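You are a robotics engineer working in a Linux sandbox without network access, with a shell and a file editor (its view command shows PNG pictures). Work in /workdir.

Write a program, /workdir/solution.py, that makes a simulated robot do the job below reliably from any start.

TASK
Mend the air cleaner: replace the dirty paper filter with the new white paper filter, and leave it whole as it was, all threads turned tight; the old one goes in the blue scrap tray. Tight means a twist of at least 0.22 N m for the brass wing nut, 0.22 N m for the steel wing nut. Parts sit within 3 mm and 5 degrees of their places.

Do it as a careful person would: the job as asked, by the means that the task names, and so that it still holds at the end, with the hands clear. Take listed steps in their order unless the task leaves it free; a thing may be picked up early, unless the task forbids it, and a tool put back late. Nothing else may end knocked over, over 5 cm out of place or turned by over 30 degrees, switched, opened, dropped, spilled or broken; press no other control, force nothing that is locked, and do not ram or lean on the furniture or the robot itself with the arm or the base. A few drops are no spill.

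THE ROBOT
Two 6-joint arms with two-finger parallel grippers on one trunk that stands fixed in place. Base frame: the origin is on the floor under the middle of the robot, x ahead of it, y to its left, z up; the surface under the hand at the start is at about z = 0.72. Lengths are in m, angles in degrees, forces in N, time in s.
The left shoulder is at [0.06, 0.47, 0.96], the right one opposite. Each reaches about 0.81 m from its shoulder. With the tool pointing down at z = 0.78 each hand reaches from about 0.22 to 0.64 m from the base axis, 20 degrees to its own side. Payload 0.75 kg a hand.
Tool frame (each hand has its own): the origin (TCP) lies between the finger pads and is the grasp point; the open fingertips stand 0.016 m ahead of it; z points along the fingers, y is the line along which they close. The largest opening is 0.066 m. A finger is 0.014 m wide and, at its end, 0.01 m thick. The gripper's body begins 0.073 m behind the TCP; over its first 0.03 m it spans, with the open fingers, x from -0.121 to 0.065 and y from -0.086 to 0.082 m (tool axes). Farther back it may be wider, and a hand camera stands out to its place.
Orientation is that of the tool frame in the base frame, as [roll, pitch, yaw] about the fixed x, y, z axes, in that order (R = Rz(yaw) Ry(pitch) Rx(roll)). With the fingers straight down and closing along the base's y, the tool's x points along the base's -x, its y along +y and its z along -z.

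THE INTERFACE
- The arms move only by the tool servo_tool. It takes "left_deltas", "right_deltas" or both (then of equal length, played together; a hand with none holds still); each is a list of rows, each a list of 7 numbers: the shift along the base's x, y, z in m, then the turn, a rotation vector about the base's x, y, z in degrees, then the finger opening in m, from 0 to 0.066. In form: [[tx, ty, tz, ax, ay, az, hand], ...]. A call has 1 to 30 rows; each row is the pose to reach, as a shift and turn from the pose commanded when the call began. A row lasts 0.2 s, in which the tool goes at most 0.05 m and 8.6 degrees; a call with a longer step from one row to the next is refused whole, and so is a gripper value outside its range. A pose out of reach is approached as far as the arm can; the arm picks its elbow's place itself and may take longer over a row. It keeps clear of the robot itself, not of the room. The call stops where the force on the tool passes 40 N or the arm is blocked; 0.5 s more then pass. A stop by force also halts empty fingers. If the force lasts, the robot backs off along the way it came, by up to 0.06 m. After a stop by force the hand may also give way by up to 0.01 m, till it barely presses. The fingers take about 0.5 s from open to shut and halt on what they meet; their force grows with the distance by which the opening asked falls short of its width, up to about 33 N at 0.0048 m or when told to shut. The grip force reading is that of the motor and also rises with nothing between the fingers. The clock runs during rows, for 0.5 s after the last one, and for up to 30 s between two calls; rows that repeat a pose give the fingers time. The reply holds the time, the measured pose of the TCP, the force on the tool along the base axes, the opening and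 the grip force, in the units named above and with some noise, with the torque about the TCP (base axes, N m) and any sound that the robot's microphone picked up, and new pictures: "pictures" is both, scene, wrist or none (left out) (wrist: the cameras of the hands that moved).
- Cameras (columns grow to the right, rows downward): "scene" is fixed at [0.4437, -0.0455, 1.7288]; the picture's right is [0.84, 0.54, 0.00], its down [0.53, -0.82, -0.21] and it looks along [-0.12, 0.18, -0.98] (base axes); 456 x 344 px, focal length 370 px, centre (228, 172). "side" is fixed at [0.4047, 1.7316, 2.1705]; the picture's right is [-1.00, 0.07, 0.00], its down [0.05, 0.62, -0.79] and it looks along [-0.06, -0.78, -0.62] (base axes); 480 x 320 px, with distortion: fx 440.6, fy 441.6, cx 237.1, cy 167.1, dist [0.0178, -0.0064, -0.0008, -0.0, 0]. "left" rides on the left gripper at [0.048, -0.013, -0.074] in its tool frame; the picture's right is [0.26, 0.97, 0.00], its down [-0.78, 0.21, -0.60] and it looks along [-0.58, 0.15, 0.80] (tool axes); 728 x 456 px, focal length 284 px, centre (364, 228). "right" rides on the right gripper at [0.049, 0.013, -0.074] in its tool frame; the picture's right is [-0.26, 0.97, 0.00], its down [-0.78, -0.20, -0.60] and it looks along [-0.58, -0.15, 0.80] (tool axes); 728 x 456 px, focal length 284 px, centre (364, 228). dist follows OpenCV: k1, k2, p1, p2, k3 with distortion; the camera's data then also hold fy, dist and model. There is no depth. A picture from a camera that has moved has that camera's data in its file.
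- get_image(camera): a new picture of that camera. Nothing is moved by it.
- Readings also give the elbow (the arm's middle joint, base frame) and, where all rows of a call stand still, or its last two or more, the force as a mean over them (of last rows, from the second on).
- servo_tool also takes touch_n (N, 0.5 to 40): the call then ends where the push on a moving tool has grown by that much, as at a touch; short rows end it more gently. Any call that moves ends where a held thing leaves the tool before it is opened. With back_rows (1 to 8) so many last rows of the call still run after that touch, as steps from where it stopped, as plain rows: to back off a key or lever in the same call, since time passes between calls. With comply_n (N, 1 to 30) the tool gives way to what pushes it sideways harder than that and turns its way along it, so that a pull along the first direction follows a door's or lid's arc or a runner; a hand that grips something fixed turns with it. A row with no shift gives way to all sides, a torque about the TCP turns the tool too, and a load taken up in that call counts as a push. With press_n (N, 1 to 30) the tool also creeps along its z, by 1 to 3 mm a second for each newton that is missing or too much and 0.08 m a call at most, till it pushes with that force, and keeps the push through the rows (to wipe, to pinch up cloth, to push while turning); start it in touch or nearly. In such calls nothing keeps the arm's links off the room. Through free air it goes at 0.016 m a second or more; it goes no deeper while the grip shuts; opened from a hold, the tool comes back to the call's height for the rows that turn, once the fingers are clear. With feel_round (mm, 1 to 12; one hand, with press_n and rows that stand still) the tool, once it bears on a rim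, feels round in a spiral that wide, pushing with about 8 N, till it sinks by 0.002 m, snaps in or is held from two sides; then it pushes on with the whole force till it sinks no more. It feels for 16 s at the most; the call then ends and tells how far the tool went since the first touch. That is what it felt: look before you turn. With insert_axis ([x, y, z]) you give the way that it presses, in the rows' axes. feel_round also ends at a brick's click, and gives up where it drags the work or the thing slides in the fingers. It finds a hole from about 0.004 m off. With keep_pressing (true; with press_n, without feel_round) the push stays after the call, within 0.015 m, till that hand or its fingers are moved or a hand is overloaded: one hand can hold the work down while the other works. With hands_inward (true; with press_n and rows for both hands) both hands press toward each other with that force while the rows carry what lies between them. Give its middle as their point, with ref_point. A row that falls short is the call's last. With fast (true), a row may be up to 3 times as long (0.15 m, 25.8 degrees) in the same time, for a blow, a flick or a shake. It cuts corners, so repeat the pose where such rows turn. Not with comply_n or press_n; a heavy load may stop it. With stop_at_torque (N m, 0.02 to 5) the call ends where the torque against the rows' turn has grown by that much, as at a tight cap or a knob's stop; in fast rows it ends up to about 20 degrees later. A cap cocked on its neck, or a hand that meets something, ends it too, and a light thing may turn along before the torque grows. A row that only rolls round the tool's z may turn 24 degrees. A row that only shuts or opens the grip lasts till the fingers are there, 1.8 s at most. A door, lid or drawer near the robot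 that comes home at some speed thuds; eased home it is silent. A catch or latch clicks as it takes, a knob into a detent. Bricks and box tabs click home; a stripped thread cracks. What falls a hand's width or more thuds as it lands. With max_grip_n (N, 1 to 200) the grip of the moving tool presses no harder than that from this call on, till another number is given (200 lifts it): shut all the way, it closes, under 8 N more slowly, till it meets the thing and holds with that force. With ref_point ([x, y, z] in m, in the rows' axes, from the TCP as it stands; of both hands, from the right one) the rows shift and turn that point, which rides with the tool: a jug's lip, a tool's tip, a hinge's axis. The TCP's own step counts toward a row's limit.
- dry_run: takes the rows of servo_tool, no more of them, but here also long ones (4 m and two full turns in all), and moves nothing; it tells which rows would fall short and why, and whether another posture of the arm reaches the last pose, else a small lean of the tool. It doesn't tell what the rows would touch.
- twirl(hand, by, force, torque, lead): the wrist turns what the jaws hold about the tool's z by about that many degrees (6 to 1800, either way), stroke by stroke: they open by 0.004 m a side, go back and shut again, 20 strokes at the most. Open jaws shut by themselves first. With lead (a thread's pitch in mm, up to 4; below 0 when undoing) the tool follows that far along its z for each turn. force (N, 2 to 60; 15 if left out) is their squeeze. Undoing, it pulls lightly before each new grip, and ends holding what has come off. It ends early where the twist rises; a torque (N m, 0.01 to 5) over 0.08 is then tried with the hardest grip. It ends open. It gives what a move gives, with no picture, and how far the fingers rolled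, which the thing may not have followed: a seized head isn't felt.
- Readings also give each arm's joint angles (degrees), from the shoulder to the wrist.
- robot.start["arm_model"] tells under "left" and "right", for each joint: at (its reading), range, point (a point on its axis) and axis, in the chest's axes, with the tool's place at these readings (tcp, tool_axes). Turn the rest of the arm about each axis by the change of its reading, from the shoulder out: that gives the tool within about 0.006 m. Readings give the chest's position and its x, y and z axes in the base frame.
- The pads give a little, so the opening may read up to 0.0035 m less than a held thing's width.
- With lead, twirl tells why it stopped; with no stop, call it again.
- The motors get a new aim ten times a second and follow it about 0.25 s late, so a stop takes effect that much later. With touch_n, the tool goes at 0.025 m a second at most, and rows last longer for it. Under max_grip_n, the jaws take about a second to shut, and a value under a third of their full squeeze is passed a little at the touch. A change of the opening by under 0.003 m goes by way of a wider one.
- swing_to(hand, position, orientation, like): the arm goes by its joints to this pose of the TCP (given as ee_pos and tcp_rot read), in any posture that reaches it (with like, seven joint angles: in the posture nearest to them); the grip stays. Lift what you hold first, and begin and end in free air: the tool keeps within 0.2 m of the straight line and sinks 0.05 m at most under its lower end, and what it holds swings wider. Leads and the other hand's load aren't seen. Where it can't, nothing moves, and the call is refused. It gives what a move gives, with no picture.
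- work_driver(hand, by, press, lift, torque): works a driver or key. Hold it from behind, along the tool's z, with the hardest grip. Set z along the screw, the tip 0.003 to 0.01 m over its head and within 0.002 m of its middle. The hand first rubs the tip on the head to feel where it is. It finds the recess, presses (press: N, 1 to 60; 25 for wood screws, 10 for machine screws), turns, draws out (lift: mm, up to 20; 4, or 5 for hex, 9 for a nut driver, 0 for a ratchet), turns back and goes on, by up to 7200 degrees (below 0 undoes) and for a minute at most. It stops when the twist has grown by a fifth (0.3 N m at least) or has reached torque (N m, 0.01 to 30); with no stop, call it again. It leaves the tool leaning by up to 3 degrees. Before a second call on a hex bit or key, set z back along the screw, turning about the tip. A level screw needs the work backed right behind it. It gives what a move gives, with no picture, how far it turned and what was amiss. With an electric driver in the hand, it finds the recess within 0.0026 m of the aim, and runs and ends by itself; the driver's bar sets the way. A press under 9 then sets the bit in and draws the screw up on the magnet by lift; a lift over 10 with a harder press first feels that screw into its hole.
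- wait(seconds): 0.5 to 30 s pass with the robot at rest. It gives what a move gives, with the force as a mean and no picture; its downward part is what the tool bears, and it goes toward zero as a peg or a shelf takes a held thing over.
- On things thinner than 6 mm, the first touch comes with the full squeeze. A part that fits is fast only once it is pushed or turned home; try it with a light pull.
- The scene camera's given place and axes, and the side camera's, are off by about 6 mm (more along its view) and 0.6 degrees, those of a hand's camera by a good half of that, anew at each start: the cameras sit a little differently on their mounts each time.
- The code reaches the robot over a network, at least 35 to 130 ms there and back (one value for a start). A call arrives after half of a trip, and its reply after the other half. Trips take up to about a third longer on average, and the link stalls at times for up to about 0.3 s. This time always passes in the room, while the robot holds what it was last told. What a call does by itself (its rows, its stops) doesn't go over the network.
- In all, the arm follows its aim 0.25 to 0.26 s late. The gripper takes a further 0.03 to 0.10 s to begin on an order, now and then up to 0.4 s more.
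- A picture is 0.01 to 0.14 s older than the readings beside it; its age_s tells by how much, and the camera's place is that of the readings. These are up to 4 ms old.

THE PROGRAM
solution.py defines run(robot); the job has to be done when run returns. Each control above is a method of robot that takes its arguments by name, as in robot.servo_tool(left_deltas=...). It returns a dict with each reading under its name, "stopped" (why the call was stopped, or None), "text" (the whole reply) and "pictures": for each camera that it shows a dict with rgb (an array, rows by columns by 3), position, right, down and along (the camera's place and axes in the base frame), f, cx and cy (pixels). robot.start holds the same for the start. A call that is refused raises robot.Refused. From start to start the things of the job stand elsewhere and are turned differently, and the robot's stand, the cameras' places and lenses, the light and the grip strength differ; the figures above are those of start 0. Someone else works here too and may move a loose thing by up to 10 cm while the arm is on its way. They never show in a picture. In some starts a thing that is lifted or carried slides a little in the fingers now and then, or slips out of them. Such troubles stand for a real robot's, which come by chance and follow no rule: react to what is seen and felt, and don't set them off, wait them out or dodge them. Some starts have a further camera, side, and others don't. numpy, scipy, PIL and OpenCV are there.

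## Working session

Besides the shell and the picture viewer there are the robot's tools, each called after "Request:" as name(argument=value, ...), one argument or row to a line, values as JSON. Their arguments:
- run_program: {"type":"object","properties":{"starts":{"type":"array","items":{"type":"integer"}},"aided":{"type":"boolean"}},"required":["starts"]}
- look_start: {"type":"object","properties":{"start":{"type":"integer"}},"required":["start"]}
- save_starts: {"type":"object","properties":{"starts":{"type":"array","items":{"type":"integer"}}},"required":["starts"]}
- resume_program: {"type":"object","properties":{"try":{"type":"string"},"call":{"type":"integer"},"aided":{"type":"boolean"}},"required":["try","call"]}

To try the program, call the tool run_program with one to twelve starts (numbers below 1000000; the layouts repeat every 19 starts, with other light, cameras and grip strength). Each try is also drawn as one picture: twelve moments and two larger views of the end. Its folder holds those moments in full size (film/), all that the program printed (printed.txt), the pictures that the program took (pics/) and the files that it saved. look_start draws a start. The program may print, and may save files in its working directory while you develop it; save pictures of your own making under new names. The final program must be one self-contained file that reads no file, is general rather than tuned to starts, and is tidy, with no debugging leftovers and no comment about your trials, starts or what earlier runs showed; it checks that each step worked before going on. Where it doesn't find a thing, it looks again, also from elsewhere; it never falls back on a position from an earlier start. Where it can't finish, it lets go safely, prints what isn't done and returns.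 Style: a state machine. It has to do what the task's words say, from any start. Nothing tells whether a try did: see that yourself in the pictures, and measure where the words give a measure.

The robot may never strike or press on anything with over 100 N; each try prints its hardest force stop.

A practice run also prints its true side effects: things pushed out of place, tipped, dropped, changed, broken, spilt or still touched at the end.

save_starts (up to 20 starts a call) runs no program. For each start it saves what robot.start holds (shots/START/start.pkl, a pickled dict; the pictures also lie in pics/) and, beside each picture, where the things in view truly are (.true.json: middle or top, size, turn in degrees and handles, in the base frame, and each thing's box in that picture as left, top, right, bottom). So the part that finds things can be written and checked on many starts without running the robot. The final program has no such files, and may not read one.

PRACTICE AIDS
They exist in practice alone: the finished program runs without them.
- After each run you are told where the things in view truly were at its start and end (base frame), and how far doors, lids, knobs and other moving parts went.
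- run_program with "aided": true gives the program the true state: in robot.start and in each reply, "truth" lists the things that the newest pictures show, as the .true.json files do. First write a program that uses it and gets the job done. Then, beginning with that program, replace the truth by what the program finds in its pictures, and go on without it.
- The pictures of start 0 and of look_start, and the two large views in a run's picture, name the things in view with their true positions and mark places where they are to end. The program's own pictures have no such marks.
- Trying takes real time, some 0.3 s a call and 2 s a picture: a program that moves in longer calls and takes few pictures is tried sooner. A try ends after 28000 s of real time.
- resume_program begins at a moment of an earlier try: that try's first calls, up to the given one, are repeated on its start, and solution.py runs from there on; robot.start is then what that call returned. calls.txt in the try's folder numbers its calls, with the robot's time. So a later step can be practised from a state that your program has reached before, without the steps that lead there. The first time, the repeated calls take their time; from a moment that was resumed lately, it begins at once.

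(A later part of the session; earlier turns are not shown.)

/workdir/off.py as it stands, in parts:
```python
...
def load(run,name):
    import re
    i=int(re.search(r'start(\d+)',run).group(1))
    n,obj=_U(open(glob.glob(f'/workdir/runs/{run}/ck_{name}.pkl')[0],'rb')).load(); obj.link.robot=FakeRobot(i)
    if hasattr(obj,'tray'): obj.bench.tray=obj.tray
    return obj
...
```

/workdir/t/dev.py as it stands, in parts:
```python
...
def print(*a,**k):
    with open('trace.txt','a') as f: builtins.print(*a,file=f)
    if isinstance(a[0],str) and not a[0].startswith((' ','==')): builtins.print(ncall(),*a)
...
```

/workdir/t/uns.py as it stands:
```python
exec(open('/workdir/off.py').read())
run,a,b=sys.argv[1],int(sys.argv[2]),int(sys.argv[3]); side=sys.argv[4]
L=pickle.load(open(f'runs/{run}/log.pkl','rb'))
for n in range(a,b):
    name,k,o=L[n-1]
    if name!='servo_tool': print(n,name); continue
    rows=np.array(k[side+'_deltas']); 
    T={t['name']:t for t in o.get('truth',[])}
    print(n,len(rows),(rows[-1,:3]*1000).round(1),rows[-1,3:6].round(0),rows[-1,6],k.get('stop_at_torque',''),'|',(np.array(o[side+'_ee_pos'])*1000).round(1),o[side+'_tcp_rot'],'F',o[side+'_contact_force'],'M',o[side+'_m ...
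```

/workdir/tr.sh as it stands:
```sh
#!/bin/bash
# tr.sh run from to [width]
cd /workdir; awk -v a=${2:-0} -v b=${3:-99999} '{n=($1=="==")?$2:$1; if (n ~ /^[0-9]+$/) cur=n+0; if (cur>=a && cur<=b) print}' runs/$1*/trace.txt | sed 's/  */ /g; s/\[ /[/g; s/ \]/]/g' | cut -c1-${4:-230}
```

```bash
cd /workdir && ./tr.sh 049_start147 518 620 260 | grep -v "^ T"; python3 t/uns.py 049_start147 494 560 right
```

```text
 518 turn True roll 34.0 tw 0.02 w 0.0055 at [1.4 -1.6 155.6] F [6.4, 7.8, 2.5]
 552 creep False idle 0.06 [(36.5, 0.12), (39.8, 0.16), (42.7, 0.09), (46.2, 0.11), (49.6, 0.1), (53.0, 0.09), (56.5, 0.12), (59.9, 0.15), (62.8, 0.16), (66.0, 0.15), (69.1, 0.16), (72.1, 0.11), (75.7, 0.15), (79.0, 0.15), (81.7, 0.11), (85.5, 0.09), (88.8, 0.
 554 turn False roll 88.8 tw 0.09 w 0.0147 at [-0.3 -1.7 146.2] F [-1.7, -2.1, -2.3]
 556 turn False roll 88.8 tw 0.06 w 0.0147 at [0.8 -5.1 143.5] F [-9.9, -11.3, -8.1]
 558 turn False roll 88.6 tw 0.06 w 0.0146 at [1.4 -11. 143.9] F [-19.9, -23.0, -7.7]
 560 turn False roll 89.2 tw 0.03 w 0.0147 at [-0.4 -9.9 143.3] F [-12.8, -15.7, -7.9]
 562 turn False roll 88.9 tw 0.03 w 0.0147 at [0.3 -11.3 145.1] F [-16.4, -18.7, -11.5]
 564 turn False roll 89.0 tw 0.06 w 0.0147 at [0.3 -13.8 145.2] F [-14.8, -17.3, -10.5]
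 566 turn False roll 89.1 tw 0.05 w 0.0147 at [2.1 -17.2 147.] F [-15.2, -17.9, -10.0]
 568 turn True roll -22.7 tw -0.14 w 0.0147 at [2.8 -14.6 146.3] F [4.5, 5.4, 1.0]
 582 creep True idle 0.06 [(-21.0, 0.29), (-18.8, 0.31), (-16.7, 0.31), (-14.2, 0.33), (-12.4, 0.31), (-10.1, 0.36), (-8.3, 0.35), (-6.6, 0.37), (-5.2, 0.44), (-3.4, 0.39), (-2.2, 0.46), (-1.4, 0.44), (-0.2, 0.43), (1.4, 0.52)]
 583 grip (0.046,) w 0.046 f 0.1
 585 grip (0.046,) w 0.046 f 0.2
== 586 CHECK brass wing nut sim 1006 real 1825
 587 inspect ok site [455.4 -65.2 721.] y-96.4 sag [-2.7 0.7 0.] new f[-1. 0.2 64.7] brass[-0. 0. 125.7] 0.77 0.77 0.77 0.85 0.96 n0.88 b0.87
 587 bears brass wing nut True [0.1 -0.2 0.3] 0.93 0.93 0.93 0.93 b0.88
== 587 CHOOSE brass wing nut sim 1006 real 1831
 plan right lean 20 take -126 [0.3741 -0.363 0.7251] leave -159 None
== 587 PICK_UP foam sleeve sim 1006 real 1831
 592 bench (array([375.3, -361.9, 722.1]), 0) 0.98 T foam [371 -353] z0 t0 | base [0.455, -0.065] y-98.0
 594 bench (array([374.7, -364.1, 722.3]), 0) 0.97 T foam [371 -353] z0 t0 | base [0.455, -0.065] y-98.0
 596 bench (array([373.6, -365.1, 722.2]), 0) 0.95 T foam [371 -353] z0 t0 | base [0.455, -0.065] y-98.0
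 597 trim 1 rounds left [2.2 0.5 0.4]
 600 slide True off [4.5 1. 2.9] F [-5.5, -0.4, 4.2]
 610 trim 10 rounds left [0.4 0.7 0.2]
 611 grip (0, 14) w 0.0571 f 11.5
 614 hold [-13.1 1.1 41.7] ax [20. -1.6] w 0.0571 H0.86/1 T foam [377 -354] z35 t1 | base [0.455, -0.065] y-98.0
== 614 PUT_ON foam sleeve sim 1042 real 1873
 618 inspect ok site [450.7 -66.5 719.3] y-97.1 sag [-1.8 0.6 0.] new f[-1.3 -0. 64.5] brass[0.1 -0. 125.8] HELD [89.8 -52.3 208.8] tilt [0.6 0.4] hold [-13. 1.1 41.7] H0.93/1 0.96 0.99 0.99 n0.96 b0.94
 620 inspect ok site [453.7 -67.4 720.1] y-96.6 sag [-1.9 0.3 0.] new f[-0.7 -0.2 64.6] brass[0. 0. 125.5] HELD [-0.3 -0.8 207.2] tilt [0.3 -0.4] hold [-13.1 1. 41.7] H0.91/1 0.93 0.95 0.95 n0.89 b0.87
494 1 [ 1.1  2.  16.7] [ 1. -1.  0.] 0.0  | [452.9 -49.3 874.3] [177.0, 1.6, -133.4] F [-14.2, -13.6, -8.8] M [0.32, -0.25, -0.02] w 0.0146 J [51.3 44.  83.2 -1.1]  
495 11 [0. 0. 0.] [  1.   7. -91.] 0.0 0.1 | [454.8 -49.3 878.4] [178.2, -2.8, 136.0] F [10.3, 9.9, 8.6] M [-0.31, 0.27, 0.07] w 0.0146 J [51.3 43.1 83.7 89.5]  
496 13 [ 0.4 -0.  -1.5] [ -1. -15. 179.] 0.0  | [453.6 -49.7 879.1] [-178.6, 3.0, -45.5] F [-11.6, -10.9, -0.5] M [0.0, -0.1, -0.38] w 0.0064 J [ 51.3  43.1  84.2 -88.9]  
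497 2 [0. 0. 0.] [0. 0. 0.] 0.046  | [455.  -48.7 879.4] [-178.0, 3.0, -44.4] F [-12.5, -12.0, -2.9] M [0.24, -0.16, -0.03] w 0.0455 J [ 51.3  43.   83.7 -90. ]  
498 1 [-0.1 -0.1 -1.4] [-0.  0. -0.] 0.046  | [455.  -48.6 879.4] [-178.0, 3.0, -44.4] F [-3.2, -3.1, 1.1] M [-0.05, 0.18, -0.01] w 0.0455 J [ 51.3  42.9  83.7 -90. ]  
499 1 [-0.1 -0.1 -1.4] [-0.  0.  0.] 0.046  | [455.1 -48.5 879.3] [-177.9, 3.0, -44.4] F [-0.2, -0.3, 2.5] M [-0.19, 0.26, 0.03] w 0.0455 J [ 51.3  42.9  83.7 -90. ]  
500 1 [-0.1 -0.1 -1.4] [-0.  0. -0.] 0.046  | [455.3 -48.3 878.3] [-177.8, 3.0, -44.4] F [6.5, 5.8, 2.1] M [-0.19, 0.25, -0.01] w 0.0455 J [ 51.3  43.1  83.4 -90. ]  
501 1 [-0.1 -0.1 -1.4] [-0.  0.  0.] 0.046  | [454.4 -49.4 873.7] [-178.2, 2.8, -44.4] F [-10.3, -10.5, -1.8] M [0.24, -0.12, 0.01] w 0.0455 J [ 51.3  44.   82.8 -90. ]  
502 1 [0.7 0.7 8.1] [ 1. -1. -0.] 0.046  | [454.3 -48.8 874.9] [-178.1, 2.9, -44.4] F [10.5, 10.4, 2.0] M [-0.27, 0.16, 0.0] w 0.0455 J [ 51.3  43.7  83.  -90. ]  
503 2 [0. 0. 0.] [0. 0. 0.] 0.0  | [453.1 -49.4 874.6] [-178.5, 2.9, -44.4] F [-2.7, -1.9, 0.0] M [0.08, -0.01, -0.03] w 0.0149 J [ 51.4  43.8  83.3 -90. ]  
504 21 [0. 0. 0.] [   2.   15. -179.] 0.0 0.1 | [454.  -50.6 873.9] [178.6, -2.7, 135.9] F [-16.9, -19.1, -3.7] M [0.28, -0.27, 0.06] w 0.0149 J [51.5 43.6 83.6 89.6]  
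505 13 [ 0.  -0.5 -1.4] [ -2. -15. 179.] 0.0  | [453.5 -49.8 872.3] [-178.5, 3.0, -44.0] F [8.3, 8.3, 2.4] M [-0.16, -0.02, 0.07] w 0.0149 J [ 51.5  44.   83.  -90.5]  
506 21 [0. 0. 0.] [   2.   15. -179.] 0.0 0.1 | [453.9 -50.5 871.5] [178.5, -2.7, 136.4] F [-10.4, -10.3, -1.6] M [0.13, -0.33, 0.01] w 0.0149 J [51.4 44.3 82.8 89.2]  
507 13 [-0.  -0.3 -0.4] [ -2. -15. 179.] 0.0  | [453.7 -49.9 873.7] [-178.5, 3.0, -44.3] F [0.5, 1.6, 0.5] M [-0.06, -0.07, -0.01] w 0.0149 J [ 51.4  44.   83.1 -90.2]  
508 21 [0. 0. 0.] [   2.   15. -179.] 0.0 0.1 | [453.9 -50.3 873.1] [178.3, -2.8, 136.0] F [-1.8, -2.8, 0.2] M [-0.2, 0.14, 0.1] w 0.0149 J [51.2 44.4 82.7 89.5]  
509 13 [-0.  -0.1 -1.4] [ -2. -15. 179.] 0.0  | [454.1 -50.2 873.6] [-178.3, 2.9, -44.4] F [2.4, 3.1, 3.5] M [-0.15, -0.03, -0.02] w 0.0148 J [ 51.1  44.4  82.7 -90.1]  
510 21 [0. 0. 0.] [   2.   15. -179.] 0.0 0.1 | [453.6 -50.1 873.1] [178.0, -2.9, 135.8] F [-4.4, -4.4, 0.4] M [0.22, -0.17, 0.02] w 0.0148 J [50.8 45.1 82.1 89.6]  
511 13 [-0.1 -0.  -1.5] [ -2. -15. 179.] 0.0  | [454.2 -49.8 876.8] [-178.0, 2.9, -44.5] F [3.8, 3.4, 6.4] M [-0.8, 0.96, 0.05] w 0.006 J [ 50.8  44.5  82.7 -90. ]  
512 2 [0. 0. 0.] [0. 0. 0.] 0.046  | [454.9 -49.5 876.7] [-177.7, 2.8, -44.5] F [4.8, 3.9, 2.4] M [-0.11, 0.26, 0.0] w 0.046 J [ 50.8  44.5  82.4 -90. ]  
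513 1 [-0.1 -0.1 -1.4] [-0.  0.  0.] 0.046  | [455.  -49.2 876.4] [-177.6, 2.9, -44.5] F [6.8, 6.5, 2.5] M [-0.26, 0.14, 0.02] w 0.046 J [ 50.8  44.6  82.3 -90. ]  
514 1 [-0.1 -0.1 -1.4] [-0.  0. -0.] 0.046  | [455.3 -49.  875.9] [-177.5, 2.9, -44.5] F [6.4, 6.3, 3.6] M [-0.24, 0.13, 0.02] w 0.046 J [ 50.8  44.6  82.1 -90. ]  
515 1 [-0.1 -0.1 -1.4] [-0.  0.  0.] 0.046  | [454.7 -49.4 872.9] [-177.7, 2.9, -44.5] F [6.0, 6.1, 2.4] M [-0.27, 0.14, 0.01] w 0.046 J [ 50.8  45.2  81.7 -90. ]  
516 1 [0.7 0.7 8.1] [ 1. -1. -0.] 0.046  | [454.6 -49.4 875.4] [-177.7, 2.8, -44.5] F [0.0, -2.0, -0.7] M [0.08, 0.04, 0.01] w 0.046 J [ 50.8  44.7  82.2 -90. ]  
517 2 [0. 0. 0.] [0. 0. 0.] 0.0  | [453.5 -49.7 874.6] [-178.0, 3.0, -44.4] F [6.4, 6.9, 4.5] M [-0.34, 0.22, 0.04] w 0.0146 J [ 50.8  44.9  82.3 -90. ]  
518 21 [0. 0. 0.] [   3.   16. -179.] 0.0 0.1 | [454.7 -50.1 876.7] [176.9, 0.8, -168.2] F [6.4, 7.8, 2.5] M [-1.15, 0.41, -0.01] w 0.0055 J [50.5 44.9 82.2 33.9] stopped in row 16 (right hand): the torque grew by the amount asked; the commanded pose is now the measured one stopped in row 16 (right hand): the torque grew by the amount asked; the commanded pose is now the m
519 2 [0. 0. 0.] [ 0.  0. -3.] 0.0  | [454.8 -50.  876.6] [177.0, 0.8, -170.7] F [14.7, 15.6, 7.8] M [-1.21, 0.13, 0.12] w 0.0054 J [50.5 45.  82.1 36.5]  
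520 2 [0. 0. 0.] [ 0.  0. -3.] 0.0  | [454.7 -50.1 876.6] [176.8, 0.8, -174.0] F [13.7, 15.8, 6.8] M [-1.01, -0.1, 0.16] w 0.006 J [50.3 45.4 81.7 39.8]  
521 2 [0. 0. 0.] [ 0.  0. -3.] 0.0  | [454.3 -50.2 876.7] [177.1, 0.3, -176.8] F [-7.7, -5.9, -2.7] M [-0.88, -0.22, 0.09] w 0.0057 J [50.6 44.7 82.5 42.7]  
522 2 [0. 0. 0.] [ 0.  0. -3.] 0.0  | [454.3 -50.1 876.6] [177.1, 0.2, 179.7] F [-2.3, -0.8, 0.2] M [-0.79, -0.27, 0.11] w 0.0057 J [50.6 44.7 82.5 46.2]  
523 2 [0. 0. 0.] [ 0.  0. -3.] 0.0  | [454.3 -50.1 876.6] [177.1, 0.0, 176.3] F [-2.6, -2.0, 0.7] M [-0.75, -0.28, 0.1] w 0.0057 J [50.6 44.7 82.5 49.6]  
524 2 [0. 0. 0.] [ 0.  0. -3.] 0.0  | [454.3 -50.2 876.6] [177.1, -0.2, 172.9] F [-7.2, -6.2, -1.7] M [-0.82, -0.47, 0.09] w 0.0056 J [50.6 44.7 82.5 53. ]  
525 2 [0. 0. 0.] [ 0.  0. -3.] 0.0  | [454.2 -50.1 876.7] [177.2, -0.4, 169.4] F [-12.8, -13.2, -5.2] M [-0.87, -0.41, 0.12] w 0.0056 J [50.6 44.7 82.5 56.5]  
526 2 [0. 0. 0.] [ 0.  0. -3.] 0.0  | [454.1 -50.1 876.7] [177.3, -0.6, 166.0] F [-12.6, -10.2, -4.5] M [-0.76, -0.31, 0.15] w 0.0056 J [50.7 44.6 82.6 59.9]  
527 2 [0. 0. 0.] [ 0.  0. -3.] 0.0  | [454.  -50.1 876.8] [177.4, -0.8, 163.1] F [-7.5, -6.0, -2.8] M [-1.0, -0.32, 0.16] w 0.0056 J [50.8 44.4 82.9 62.8]  
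528 2 [0. 0. 0.] [ 0.  0. -3.] 0.0  | [454.  -50.  876.7] [177.4, -0.9, 159.9] F [-6.2, -3.9, -0.5] M [-1.02, -0.21, 0.15] w 0.0057 J [50.8 44.4 82.9 66. ]  
529 2 [0. 0. 0.] [ 0.  0. -3.] 0.0  | [453.9 -50.1 876.8] [177.5, -1.1, 156.8] F [-13.9, -12.5, -5.1] M [-0.89, -0.2, 0.16] w 0.0057 J [50.8 44.3 83.  69.1]  
530 2 [0. 0. 0.] [ 0.  0. -3.] 0.0  | [453.9 -50.1 876.9] [177.6, -1.2, 153.8] F [-11.7, -11.8, -5.4] M [-0.93, -0.14, 0.11] w 0.0057 J [50.9 44.2 83.  72.1]  
531 2 [0. 0. 0.] [ 0.  0. -3.] 0.0  | [454.  -50.1 876.8] [177.7, -1.4, 150.2] F [-1.9, -1.1, -0.4] M [-1.2, 0.11, 0.15] w 0.0062 J [50.9 44.2 83.1 75.7]  
532 2 [0. 0. 0.] [ 0.  0. -3.] 0.0  | [453.9 -50.1 876.9] [177.8, -1.5, 147.0] F [-12.0, -10.8, -4.9] M [-0.95, 0.0, 0.15] w 0.0062 J [50.9 44.1 83.1 79. ]  
533 2 [0. 0. 0.] [ 0.  0. -3.] 0.0  | [454.  -50.1 876.9] [177.9, -1.6, 144.2] F [-4.9, -4.7, -1.9] M [-1.15, 0.09, 0.11] w 0.0062 J [50.9 44.1 83.1 81.7]  
534 2 [0. 0. 0.] [ 0.  0. -3.] 0.0  | [453.7 -49.8 876.9] [178.0, -2.1, 140.3] F [-5.6, -5.6, -2.6] M [-0.91, 0.47, 0.09] w 0.0062 J [51.  44.1 83.1 85.5]  
535 2 [0. 0. 0.] [ 0.  0. -3.] 0.0  | [453.7 -49.6 876.9] [178.1, -2.3, 136.9] F [12.9, 14.0, 6.6] M [-1.44, 0.74, 0.16] w 0.0062 J [51.  44.1 83.1 88.8]  
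536 2 [0. 0. 0.] [ 0.  0. -3.] 0.0  | [453.6 -49.6 877.2] [178.2, -2.5, 134.0] F [9.1, 9.9, 3.9] M [-1.28, 0.72, 0.2] w 0.0062 J [50.9 44.1 83.1 91.8]  
537 2 [0. 0. 0.] [ 0.  0. -3.] 0.0  | [453.7 -49.5 877.2] [178.2, -2.8, 131.1] F [16.1, 17.3, 7.4] M [-1.3, 0.87, 0.17] w 0.0063 J [50.8 44.3 82.9 94.5]  
538 2 [0. 0. 0.] [ 0.  0. -3.] 0.0  | [453.4 -49.7 877.3] [178.5, -2.9, 127.9] F [-6.2, -6.0, -3.0] M [-0.74, 0.53, 0.11] w 0.0062 J [50.8 44.3 83.  97.8]  
539 2 [0. 0. 0.] [ 0.  0. -3.] 0.0  | [453.1 -49.9 877.6] [179.0, -3.2, 124.1] F [2.0, 2.7, 1.2] M [-0.92, 0.92, 0.13] w 0.0054 J [ 51.   44.   83.4 101.5]  
540 2 [0. 0. 0.] [ 0.  0. -3.] 0.0  | [453.8 -49.8 877.4] [179.0, -3.2, 120.6] F [8.6, 8.7, 4.2] M [-0.83, 1.22, 0.1] w 0.0056 J [ 51.   44.   83.2 104.9]  
541 2 [0. 0. 0.] [ 0.  0. -3.] 0.0  | [453.8 -49.8 877.4] [179.3, -3.3, 117.1] F [10.6, 11.4, 5.2] M [-0.78, 1.19, 0.14] w 0.0056 J [ 51.   43.9  83.3 108.5]  
542 2 [0. 0. 0.] [ 0.  0. -3.] 0.0  | [453.4 -49.9 877.6] [179.6, -3.4, 113.7] F [-14.3, -14.8, -5.2] M [-0.31, 0.53, 0.1] w 0.0054 J [ 51.1  43.8  83.5 111.8]  
543 2 [0. 0. 0.] [ 0.  0. -3.] 0.0  | [453.5 -49.9 877.5] [179.8, -3.4, 110.2] F [-11.3, -11.1, -4.0] M [-0.28, 0.67, 0.13] w 0.0054 J [ 51.1  43.7  83.5 115.3]  
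544 2 [0. 0. 0.] [ 0.  0. -3.] 0.0  | [454.2 -49.6 877. ] [-180.0, -3.7, 106.6] F [3.5, 3.0, 4.6] M [-0.39, 0.86, 0.12] w 0.0057 J [ 51.1  43.8  83.2 118.8]  
545 2 [0. 0. 0.] [ 0.  0. -3.] 0.0  | [453.8 -49.8 877.2] [-179.6, -3.7, 103.3] F [-13.9, -14.4, -5.8] M [-0.14, 0.42, 0.11] w 0.0058 J [ 51.2  43.7  83.5 122. ]  
546 2 [0. 0. 0.] [ 0.  0. -3.] 0.0  | [454.3 -49.9 877. ] [-179.4, -3.7, 99.6] F [8.1, 6.8, 3.4] M [-0.59, 1.22, 0.18] w 0.0058 J [ 51.2  43.7  83.4 125.7]  
547 2 [0. 0. 0.] [ 0.  0. -3.] 0.0  | [454.4 -49.9 877.2] [-179.2, -3.7, 96.2] F [1.6, 1.9, 0.6] M [-0.46, 0.92, 0.17] w 0.0059 J [ 51.2  43.7  83.4 129. ]  
548 2 [0. 0. 0.] [ 0.  0. -3.] 0.0  | [454.6 -49.9 877.1] [-179.1, -3.7, 92.9] F [12.0, 10.8, 5.9] M [-0.49, 0.98, 0.15] w 0.0059 J [ 51.1  43.9  83.1 132.3]  
549 2 [0. 0. 0.] [ 0.  0. -3.] 0.0  | [454.6 -50.  877. ] [-178.9, -3.9, 89.3] F [14.7, 15.4, 7.2] M [-0.44, 1.09, 0.13] w 0.0058 J [ 50.9  44.3  82.8 135.9]  
550 2 [0. 0. 0.] [ 0.  0. -3.] 0.0  | [454.5 -50.1 877.1] [-178.6, -3.9, 85.9] F [-4.4, -4.5, -0.9] M [0.05, 0.42, 0.11] w 0.0058 J [ 50.8  44.4  82.8 139.2]  
551 2 [0. 0. 0.] [ 0.  0. -3.] 0.0  | [454.6 -50.1 877. ] [-178.4, -3.8, 82.7] F [-5.8, -4.8, -1.7] M [0.18, 0.0, 0.08] w 0.0057 J [ 50.8  44.4  82.7 142.3]  
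552 2 [0. 0. 0.] [ 0.  0. -3.] 0.0  | [454.6 -50.1 877. ] [-178.1, -3.7, 79.1] F [-2.7, -3.0, -0.3] M [0.16, -0.21, 0.12] w 0.0057 J [ 50.8  44.4  82.7 145.9]  
553 13 [ 0.1 -0.1 -1.5] [ -3. -16. 179.] 0.0  | [454.2 -50.7 866.4] [179.1, 3.2, -101.3] F [8.8, 8.9, 0.2] M [-0.25, 0.23, 0.04] w 0.0157 J [ 50.8  46.4  80.7 -33.2]  
554 14 [0. 0. 0.] [   2.   11. -122.] 0.0 0.1 | [453.  -50.2 867.3] [178.4, -2.5, 136.9] F [-1.7, -2.1, -2.3] M [-0.15, 0.02, 0.09] w 0.0147 J [51.4 45.1 82.  88.7]  
555 13 [-0.4 -0.1  0.8] [ -3. -16. 179.] 0.0  | [453.1 -51.2 864.7] [-177.8, 3.2, -43.9] F [-3.1, -2.8, -4.8] M [0.05, -0.02, 0.09] w 0.0147 J [ 50.6  47.2  80.1 -90.8]  
556 20 [0. 0. 0.] [   3.   16. -179.] 0.0 0.1 | [454.1 -53.6 864.6] [178.9, -2.5, 136.6] F [-9.9, -11.3, -8.1] M [0.29, -0.26, 0.06] w 0.0147 J [51.5 45.4 82.1 88.7]  
557 13 [ 0.1 -1.1  1.5] [ -3. -16. 179.] 0.0  | [452.8 -50.1 864.5] [-177.6, 3.1, -43.8] F [13.6, 15.5, -0.9] M [-0.3, 0.25, 0.09] w 0.0146 J [ 50.4  47.5  79.6 -90.8]  
558 21 [0. 0. 0.] [   3.   16. -179.] 0.0 0.1 | [454.7 -59.5 865. ] [-179.9, -2.2, 136.5] F [-19.9, -23.0, -7.7] M [0.18, -0.32, 0.06] w 0.0146 J [51.6 45.1 83.5 88.6]  
559 13 [ 0.2 -2.6  1.5] [ -3. -16. 179.] 0.0  | [451.1 -56.2 864.6] [-178.6, 3.1, -43.6] F [11.5, 12.5, -0.6] M [-0.16, 0.13, 0.04] w 0.0147 J [ 49.9  48.5  80.3 -91.4]  
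```

```bash
cd /workdir; python3 t/uns.py 049_start173 283 293 right | cut -c1-200; echo; python3 t/uns.py 049_start175 288 298 right | cut -c1-200; echo; python3 t/uns.py 049_start183 331 335 left | cut -c1-200
```

```text
283 2 [ 1.2  1.2 21.7] [ 1. -1. -0.] 0.0  | [303.9 100.3 853.9] [179.1, -21.0, 92.4] F [-0.5, 0.1, -6.2] M [0.19, -0.09, -0.02] w 0.0451 J [ 48.5  55.8  57.1 147.2]  
284 2 [-0.2 -0.4  6.7] [-0. -0.  0.] 0.0  | [303.7  99.6 858.7] [179.3, -21.0, 92.1] F [0.4, 0.0, -6.9] M [0.26, -0.07, -0.05] w 0.0451 J [ 48.1  55.6  57.7 147.7]  
285 2 [-0.2 -0.4  6.7] [-0. -0.  0.] 0.0  | [303.9 100.  864.7] [179.3, -20.9, 91.9] F [0.8, -0.1, -6.3] M [0.26, -0.1, -0.03] w 0.0451 J [ 47.8  54.9  58.7 148. ]  
286 2 [-0.2 -0.4  6.7] [-0. -0.  0.] 0.0  | [304.1 100.4 871.6] [179.3, -21.0, 92.1] F [0.4, 0.2, -5.9] M [0.22, -0.06, -0.04] w 0.0451 J [ 47.5  54.2  59.7 148.1]  
287 2 [-0.2 -0.4  6.7] [-0. -0.  0.] 0.0  | [304.5 101.  878.5] [179.2, -21.0, 92.0] F [0.3, 0.9, -6.0] M [0.21, -0.02, -0.03] w 0.0451 J [ 47.3  53.3  60.8 148.4]  
288 2 [-0.2 -0.4  6.7] [-0. -0.  0.] 0.0  | [304.3 100.7 885.2] [179.2, -21.0, 92.1] F [2.1, 3.3, -5.4] M [0.16, -0.03, -0.01] w 0.0451 J [ 46.9  52.6  61.8 148.6]  
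289 2 [-0.2 -0.4  6.7] [-0. -0.  0.] 0.0  | [304.  100.2 891.6] [179.2, -21.0, 92.1] F [0.6, 0.0, -6.6] M [0.23, -0.05, -0.03] w 0.0451 J [ 46.4  52.3  62.5 148.7]  
290 2 [-0.2 -0.4  6.7] [-0. -0.  0.] 0.0  | [303.8  99.9 899.6] [179.3, -21.0, 92.2] F [0.5, 2.6, -6.6] M [0.19, -0.05, -0.05] w 0.0451 J [ 46.1  51.4  63.9 148.8]  
291 2 [-0.2 -0.4  6.7] [-0. -0.  0.] 0.0  | [303.8  99.3 908.4] [179.2, -21.1, 91.8] F [2.2, 4.8, -4.1] M [-0.01, 0.05, 0.08] w 0.027 J [ 45.5  50.8  64.9 149.4]  
292 1 [ -0.5  -0.9 -15.5] [-1.  1. -0.] 0.0  | [304.2  99.5 908.9] [179.1, -21.1, 91.9] F [0.5, 2.3, -0.1] M [0.12, 0.01, -0.04] w 0.0079 J [ 45.5  50.8  64.8 149.4] stopped in row 1 (right hand): the

288 2 [ 1.9  1.8 19.3] [ 1. -0. -0.] 0.0  | [348.5  45.9 846.8] [-175.4, -19.0, 34.2] F [0.7, 1.4, -7.1] M [0.27, -0.16, 0.03] w 0.044 J [  42.3   68.6   50.3 -149.3]  
289 2 [-0.2 -0.3  6.7] [0. 0. 0.] 0.0  | [348.7  46.1 851.6] [-175.6, -18.8, 34.3] F [3.9, 7.2, -5.1] M [-0.12, 0.05, 0.0] w 0.044 J [  42.1   67.8   51.5 -149.6]  
290 2 [-0.2 -0.3  6.7] [0. 0. 0.] 0.0  | [348.6  46.  857.2] [-175.5, -18.9, 34.2] F [2.3, 4.4, -6.3] M [0.17, -0.17, 0.01] w 0.044 J [  41.5   67.8   51.9 -149.6]  
291 2 [-0.2 -0.3  6.7] [0. 0. 0.] 0.0  | [348.2  45.1 862.9] [-175.6, -18.8, 34.2] F [0.1, 0.5, -7.9] M [0.19, -0.13, 0.03] w 0.044 J [  41.1   67.6   52.8 -149.7]  
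292 2 [-0.2 -0.3  6.7] [0. 0. 0.] 0.0  | [348.7  45.1 870.4] [-175.6, -18.7, 34.2] F [-0.4, -0.3, -7.4] M [0.21, -0.18, -0.02] w 0.044 J [  40.6   66.9   54.  -150. ]  
293 2 [-0.2 -0.3  6.7] [0. 0. 0.] 0.0  | [348.9  45.1 876.9] [-175.6, -18.7, 34.1] F [-0.2, 0.4, -7.2] M [0.16, -0.15, 0.04] w 0.044 J [  40.2   66.3   55.  -150. ]  
294 2 [-0.2 -0.3  6.7] [0. 0. 0.] 0.0  | [348.4  45.2 881.8] [-175.5, -18.7, 34.1] F [-0.1, 1.2, -8.6] M [0.17, -0.15, 0.01] w 0.044 J [  39.8   66.1   55.6 -150.1]  
295 2 [-0.2 -0.3  6.7] [0. 0. 0.] 0.0  | [348.4  45.  889.7] [-175.5, -18.8, 34.1] F [-0.1, 1.1, -7.1] M [0.22, -0.14, 0.04] w 0.044 J [  39.3   65.4   56.6 -150.2]  
296 2 [-2.4  1.   6.7] [0. 0. 0.] 0.0  | [349.1  46.6 897.2] [-175.5, -18.8, 34.1] F [0.3, -0.1, -4.8] M [0.15, -0.13, 0.02] w 0.0393 J [  39.2   64.1   58.  -150.3]  
297 1 [  0.4  -2.  -20.7] [-2.  1. -0.] 0.0  | [349.3  47.6 899.4] [-175.3, -19.1, 34.2] F [1.6, 3.3, 0.7] M [-0.13, 0.03, -0.03] w 0.0142 J [  39.1   64.    57.9 -150.5] stopped in row 1 (right hand)

331 2 [0. 0. 0.] [0. 0. 0.] 0.0  | [492.3 138.8 781.4] [178.0, -21.8, -62.1] F [-4.3, 4.4, 3.5] M [-0.11, -0.14, 0.04] w 0.0448 J [ 41.   86.   36.5 135.5]  
332 1 [ 3.8 -0.8  8.7] [-1. -1.  0.] 0.0  | [492.3 138.9 781.4] [178.0, -21.7, -61.9] F [-1.0, 0.5, 1.9] M [-0.12, 0.13, -0.01] w 0.0448 J [ 41.   85.9  36.5 135.8]  
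333 5 [ 1.8 -1.8 41.2] [-0. -1.  0.] 0.0  | [490.9 139.4 808.6] [177.8, -21.3, -62.3] F [0.5, -1.2, -0.2] M [0.02, -0.1, 0.01] w 0.0111 J [ 38.   85.5  40.3 137.5] stopped in row 5 (left hand): the he
334 1 [ 4.3 -2.9 14.2] [-1. -1. -0.] 0.0  | [492.3 139.4 809.5] [178.1, -21.4, -62.4] F [-1.8, 0.1, -5.1] M [-0.12, -0.17, 0.1] w 0.0 J [ 38.   85.3  40.2 137.5]  
```

```bash
cd /workdir && ./tr.sh 049_start175 535 615 230 | cut -c1-215 | grep -v "^ T "; echo ...; ./tr.sh 049_start175 775 863 200 | grep -v "^ T "
```

```text
== 535 CHECK brass wing nut sim 933 real 1702
 536 inspect ok site [357.7 54.7 719.4] y-87.8 sag [2. -1.6 0.] new f[0.9 0.4 65.5] brass[-0.1 -0. 125.9] 0.78 0.77 0.77 0.96 0.96 n0.91 b0.85
 536 bears brass wing nut True [-0. 0. -0.2] 0.95 0.95 b0.84
== 536 CHOOSE brass wing nut sim 933 real 1706
 plan left lean 20 take 168 [0.5985 0.1393 0.72] leave 101 None
== 536 PICK_UP foam sleeve sim 933 real 1706
 541 bench (array([596.9, 139.1, 716.2]), 0) 0.98 T foam [597 132] z0 t0 | base [0.355, 0.049] y-91.0
 543 bench TROUBLE T foam [591 68] z0 t0 | base [0.355, 0.049] y-91.0
PICK_UP: the foam sleeve is not where it was
== 543 RECOVER foam sleeve sim 947 real 1725
 545 grip (0.066,) w 0.0657 f 0.0
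== 546 SURVEY foam sleeve sim 950 real 1729
 551 inspect ok site [357.4 51.7 723.2] y-93.2 sag [-4.6 2.1 0.] new f[0.7 0.5 65.2] brass[0.1 -0. 125.8] 0.96 0.98 0.98 n0.97 b0.86
 556 inspect ok site [362.1 54.9 719.8] y-88.5 sag [1.9 -1.5 0.] new f[0.7 0.3 65.7] brass[-0. 0.1 125.8] 0.92 0.95 0.96 n0.95 b0.85
 560 loose left at [305. 127.5 720.] None 
 562 loose left at [450. 91.2 720.] (array([538.4, 85.7, 742.5]), array([0.15, -0.95, 0.28])) 0.51 0.43 0.43 0.73 0.56 0.42 0.49 0.43
 566 loose right at [421.8 -153.2 720.] None 
 570 loose left at [363.4 283.3 720.] None 
 572 loose left at [605.1 57. 720.] (array([591.4, 51.7, 716.9]), array([0. , 0.01, 1.])) 1.0
 572 search foam sleeve (array([591.4, 51.7, 716.9]), array([0. , 0.01, 1.]), 0) T foam [590 49] z0 t0 | base [0.355, 0.049] y-91.0
== 572 CHOOSE foam sleeve sim 996 real 1800
 plan left lean 35 take 117 [0.5914 0.0517 0.72] leave 101 None
== 572 PICK_UP foam sleeve sim 996 real 1802
 575 bench (array([590.6, 53.3, 718.3]), 0) 0.99 T foam [590 49] z0 t0 | base [0.355, 0.049] y-91.0
 577 bench (array([591.6, 53.4, 718.4]), 0) 1.0 T foam [590 49] z0 t0 | base [0.355, 0.049] y-91.0
 579 bench (array([592.3, 53.7, 718.7]), 0) 1.0 T foam [590 49] z0 t0 | base [0.355, 0.049] y-91.0
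 579 trim 0 rounds left [0.1 0.5 0.9]
 582 slide True off [3.2 -1.3 5.2] F [-9.9, 6.0, 4.7]
PICK_UP: the fingers do not get down beside the foam sleeve
== 582 RECOVER foam sleeve sim 1010 real 1819
 584 grip (0.066,) w 0.0657 f 0.0
== 585 SURVEY foam sleeve sim 1013 real 1823
 590 inspect ok site [357.3 52. 723.2] y-93.1 sag [-4.5 2. 0.] new f[0.5 0.4 65.1] brass[0.2 -0.1 125.9] 0.95 0.97 0.97 n0.95 b0.86
 595 inspect ok site [361.8 54.8 719.9] y-89.3 sag [1.9 -1.6 0.] new f[1.1 0.6 64.7] brass[-0.1 0. 125.7] 0.92 0.93 0.97 n0.92 b0.88
 599 loose left at [450.2 91.1 720.] (array([533.1, 97.1, 754.4]), array([0.22, -0.94, 0.27])) 0.51 0.42 0.42 0.43 0.43 0.44 0.65 0.38
 603 loose right at [420.8 -142.3 720.] None 
 607 loose left at [363.6 282.8 720.] None 
 609 loose left at [604.8 56.2 720.] (array([591.2, 51.5, 716.5]), array([0.01, 0.01, 1.])) 0.99
 609 search foam sleeve (array([591.2, 51.5, 716.5]), array([0.01, 0.01, 1.]), 0) T foam [590 49] z0 t0 | base [0.355, 0.049] y-91.0
== 609 CHOOSE foam sleeve sim 1058 real 1883
 plan left lean 35 take 117 [0.5912 0.0515 0.72] leave 101 None
== 609 PICK_UP foam sleeve sim 1058 real 1883
 612 bench (array([590.7, 53.3, 718.]), 0) 1.0 T foam [590 49] z0 t0 | base [0.355, 0.049] y-91.0
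 614 bench (array([591.7, 53.5, 718.4]), 0) 0.99 T foam [590 49] z0 t0 | base [0.355, 0.049] y-91.0
...
 776 turn False roll 89.4 tw 0.13 w 0.0134 at [-0.4 0.7 192.1] F [-6.6, 8.7, -1.8]
 778 turn False roll 89.5 tw 0.03 w 0.0134 at [-0.2 0.6 191.8] F [5.6, -7.6, 6.1]
 780 turn False roll 89.7 tw 0.06 w 0.0128 at [-0.6 0.7 190.9] F [-0.9, 0.4, -1.6]
 782 turn False roll 89.4 tw 0.10 w 0.0128 at [-0.6 0.7 190.4] F [-3.1, 3.5, 0.4]
 784 turn False roll 89.5 tw 0.09 w 0.0128 at [0.4 1.3 190.2] F [-2.1, 3.3, -0.2]
 786 turn False roll 89.5 tw 0.05 w 0.0128 at [0.1 1.2 189.1] F [-0.5, 0.5, 0.9]
 788 turn False roll 89.4 tw 0.08 w 0.0128 at [-0.3 0.7 189.2] F [3.7, -5.0, 0.6]
 790 turn False roll 89.5 tw 0.05 w 0.0128 at [-0.4 0.7 188.5] F [4.1, -5.5, 0.9]
 792 turn False roll 89.6 tw 0.08 w 0.0128 at [-0.1 0.9 188.6] F [1.6, -2.3, 0.4]
 794 turn False roll 89.4 tw 0.09 w 0.0128 at [-0.5 0.5 188.4] F [7.0, -9.4, 5.0]
 796 turn True roll 38.0 tw -0.15 w 0.0128 at [-0.3 1.8 188.4] F [-1.2, 1.7, 0.0]
 817 creep True idle 0.08 [(40.0, 0.18), (42.9, 0.23), (45.7, 0.22), (48.8, 0.24), (51.2, 0.27), (54.0, 0.29), (56.4, 0.3), (58.4, 0.36), (60.8, 0.36), (62.3, 0.36), (64.5, 0.34), (66.6, 0.37), (68.1,
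 818 grip (0.046,) w 0.0456 f 0.0
TIGHTEN: the left arm stopped: out of reach
== 818 RECOVER steel wing nut sim 1412 real 2698
 820 grip (0.046,) w 0.0456 f 0.1
== 821 SURVEY steel wing nut sim 1416 real 2702
 826 inspect ok site [357. 50.5 723.6] y-92.3 sag [-4.5 2.2 0.] cover[1.2 0.3 66.7] steel[-0.1 -0. 168.] 0.87 0.84 0.88 c0.88 s0.96
 826 bears steel wing nut True [-0.1 -0.1 0.] 0.88 0.88 0.88 0.88 s0.96
== 826 CHOOSE steel wing nut sim 1424 real 2718
 plan left lean 0 take -55 None leave -55 None
== 826 GRASP steel wing nut sim 1424 real 2718
 829 inspect ok site [356.9 54.3 719.8] y-88.5 sag [2.2 -1.8 0.] cover[0.3 0.5 66.9] steel[0.2 0.1 168.3] 0.83 1.0 1.0 c0.89 s0.9
 831 inspect ok site [357.1 54.1 719.6] y-88.2 sag [2.2 -1.9 0.] cover[0.4 0.5 66.7] steel[-0.3 -0. 169.1] 0.94 0.99 0.99 c0.94 s0.83
 833 inspect ok site [357.1 53.9 719.7] y-88.0 sag [2.1 -1.9 0.] cover[0.4 0.5 66.6] steel[-0.3 0. 168.9] 0.92 0.98 0.98 c0.92 s0.82
 835 trim 2 rounds left [5.8 0.7 0.9]
 837 slide True off [0.9 -0.2 1.9] F [1.1, -1.7, 4.2]
 842 trim 5 rounds left [1.1 0.1 0.5]
 843 grip (0, 200.0) w 0.0137 f 33.0
== 844 TIGHTEN steel wing nut sim 1466 real 2796
 845 turn True roll 65.9 tw -0.11 w 0.013 at [-0. 0.4 187.1] F [3.2, -4.1, 1.7]
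 854 creep True idle 0.10 [(67.5, 0.23), (70.8, 0.3), (72.9, 0.28), (75.6, 0.34), (77.5, 0.44), (78.7, 0.53), (79.4, 0.55), (80.4, 0.54), (81.1, 0.59)]
 855 grip (0.046,) w 0.0455 f 0.0
 857 grip (0.046,) w 0.0455 f 0.0
== 858 CHECK steel wing nut sim 1483 real 2840
 859 inspect ok site [356.5 54.2 719.3] y-88.1 sag [2.2 -2.1 0.] cover[0.4 0.6 66.6] steel[0.4 -0.2 167.1] 0.94 0.96 0.96 c0.94 s0.87
 859 bears steel wing nut True [-0. 0.1 0.3] 0.95 0.95 0.95 s0.83
== 859 CHOOSE steel wing nut sim 1483 real 2850
 plan left lean 0 take -55 None leave -55 None
== 859 LEAVE sim 1483 real 2851
 860 grip (0.066,) w 0.0655 f 0.0
 863 grip (0.066,) w 0.0661 f 0.1
the air cleaner is mended
```

```bash
cd /workdir && python3 t/uns.py 049_start175 812 822 left | cut -c1-260; python3 - <<'EOT'
import pickle,glob
L=pickle.load(open('/workdir/runs/049_start175/log.pkl','rb'))
print(L[817][2]['text'][:1500])
n=0
for f in sorted(glob.glob('/workdir/runs/04[0-9]_*/log.pkl')):
    L=pickle.load(open(f,'rb'))
    for i,(name,k,o) in enumerate(L):
        if o and 'as far as the arm can' in o['text']:
            print(f,i+1,name,[l for l in o['text'].split('\n') if 'as far as' in l][0][:250])
EOT
```

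```text
812 2 [0. 0. 0.] [-0. -0. -1.] 0.0  | [357.5  55.3 908. ] [-177.6, 0.4, 53.8] F [2.6, -4.3, 0.4] M [0.12, -0.02, 0.49] w 0.0138 J [ 35.9  65.8  80.5 -72.6]  
813 2 [0. 0. 0.] [-0. -0. -1.] 0.0  | [357.5  55.3 908. ] [-177.7, 0.4, 53.1] F [5.1, -7.0, 2.4] M [0.1, 0.21, 0.48] w 0.0138 J [ 35.8  65.9  80.4 -73.2]  
814 2 [0. 0. 0.] [-0. -0. -1.] 0.0  | [357.5  55.2 908. ] [-177.7, 0.5, 51.8] F [-3.1, 1.5, -0.3] M [-0.15, 0.0, 0.51] w 0.0138 J [ 35.8  65.8  80.4 -74.5]  
815 2 [0. 0. 0.] [-0. -0. -1.] 0.0  | [357.5  55.3 908. ] [-177.7, 0.5, 50.9] F [3.6, -7.5, 2.5] M [0.03, 0.14, 0.52] w 0.0138 J [ 35.8  65.9  80.4 -75.4]  
816 2 [0. 0. 0.] [-0. -0. -1.] 0.0  | [357.5  55.3 907.9] [-177.7, 0.5, 49.9] F [5.0, -8.1, 5.6] M [0.32, 0.24, 0.52] w 0.0138 J [ 35.8  65.9  80.4 -76.3]  
817 2 [0. 0. 0.] [-0. -0. -1.] 0.0  | [357.5  55.2 908. ] [-177.7, 0.7, 49.2] F [3.4, -6.3, 3.4] M [0.06, 0.17, 0.56] w 0.0138 J [ 35.8  65.9  80.4 -77.1]  
818 2 [0. 0. 0.] [0. 0. 0.] 0.046  | [357.3  54.9 908.1] [-177.7, 0.9, 49.9] F [-1.2, 1.8, -0.9] M [0.02, -0.12, 0.02] w 0.0456 J [ 35.8  65.9  80.4 -76.6]  
819 1 [ 1.1 -2.8 15.6] [-2. -1. -0.] 0.046  | [357.8  54.2 911.5] [-178.3, 1.0, 49.9] F [10.6, -14.2, 0.1] M [0.21, 0.17, 0.0] w 0.0456 J [ 35.4  65.9  80.1 -76.6]  
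820 2 [0. 0. 0.] [0. 0. 0.] 0.046  | [358.   54.1 912.1] [-178.4, 1.0, 49.9] F [9.8, -14.7, 0.4] M [0.22, 0.13, 0.05] w 0.0456 J [ 35.3  66.   80.1 -76.6]  
821 6 [ 1.1 -0.3 51.2] [-2. -1.  0.] 0.046  | [360.3  52.2 957.5] [-179.6, 1.0, 49.7] F [-0.6, 1.1, -6.4] M [-0.22, -0.11, 0.01] w 0.0456 J [ 33.6  60.1  86.4 -76.5]  
time_s: 1411.9
left_ee_pos: [0.3573, 0.0549, 0.9081]
left_tcp_rot: [-177.7, 0.9, 49.9]
left_contact_force: [-1.2, 1.8, -0.9]
left_mean force: [-1.7, 2.17, -1.16]
left_moment: [0.02, -0.12, 0.02]
left_width: 0.0456
left_gripper_force: 0.0
left_joint angles: [53.9, 35.8, 0.0, 65.9, 1.4, 80.4, -76.6]
left_elbow: [0.1894, 0.2886, 1.1687]
left hand out of reach, approached as far as the arm can: row 1 (row 1: the arm can't take that pose from this posture; short by 0.0 m and 3.0 degrees)
right_ee_pos: [0.2798, -0.55, 1.047]
right_tcp_rot: [179.8, -0.6, 179.9]
right_contact_force: [0.1, 0.2, 0.7]
right_mean force: [0.15, 0.11, 0.13]
right_moment: [-0.02, -0.03, 0.01]
right_width: 0.0661
right_gripper_force: 0.0
right_joint angles: [-19.9, -23.2, 0.0, 115.6, -0.1, 88.3, -19.8]
right_elbow: [-0.0002, -0.4474, 1.2605]
left joints allow a turn about the tool's z of: [90.0, -250.0]
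chest position: [-0.0, 0.0, 0.96]
chest axes: [[1.0, 0.0, 0.0], [0.0, 1.0, 0.0], [0.0, 0.0, 1.0]]
/workdir/runs/040_start89/log.pkl 539 servo_tool right hand out of reach, approached as far as the arm can: row 1 (row 1: the arm would meet the robot's body; short by 0.003 m and 0.0 degrees)
/workdir/runs/049_start175/log.pkl 818 servo_tool left hand out of reach, approached as far as the arm can: row 1 (row 1: the arm can't take that pose from this posture; short by 0.0 m and 3.0 degrees)
```

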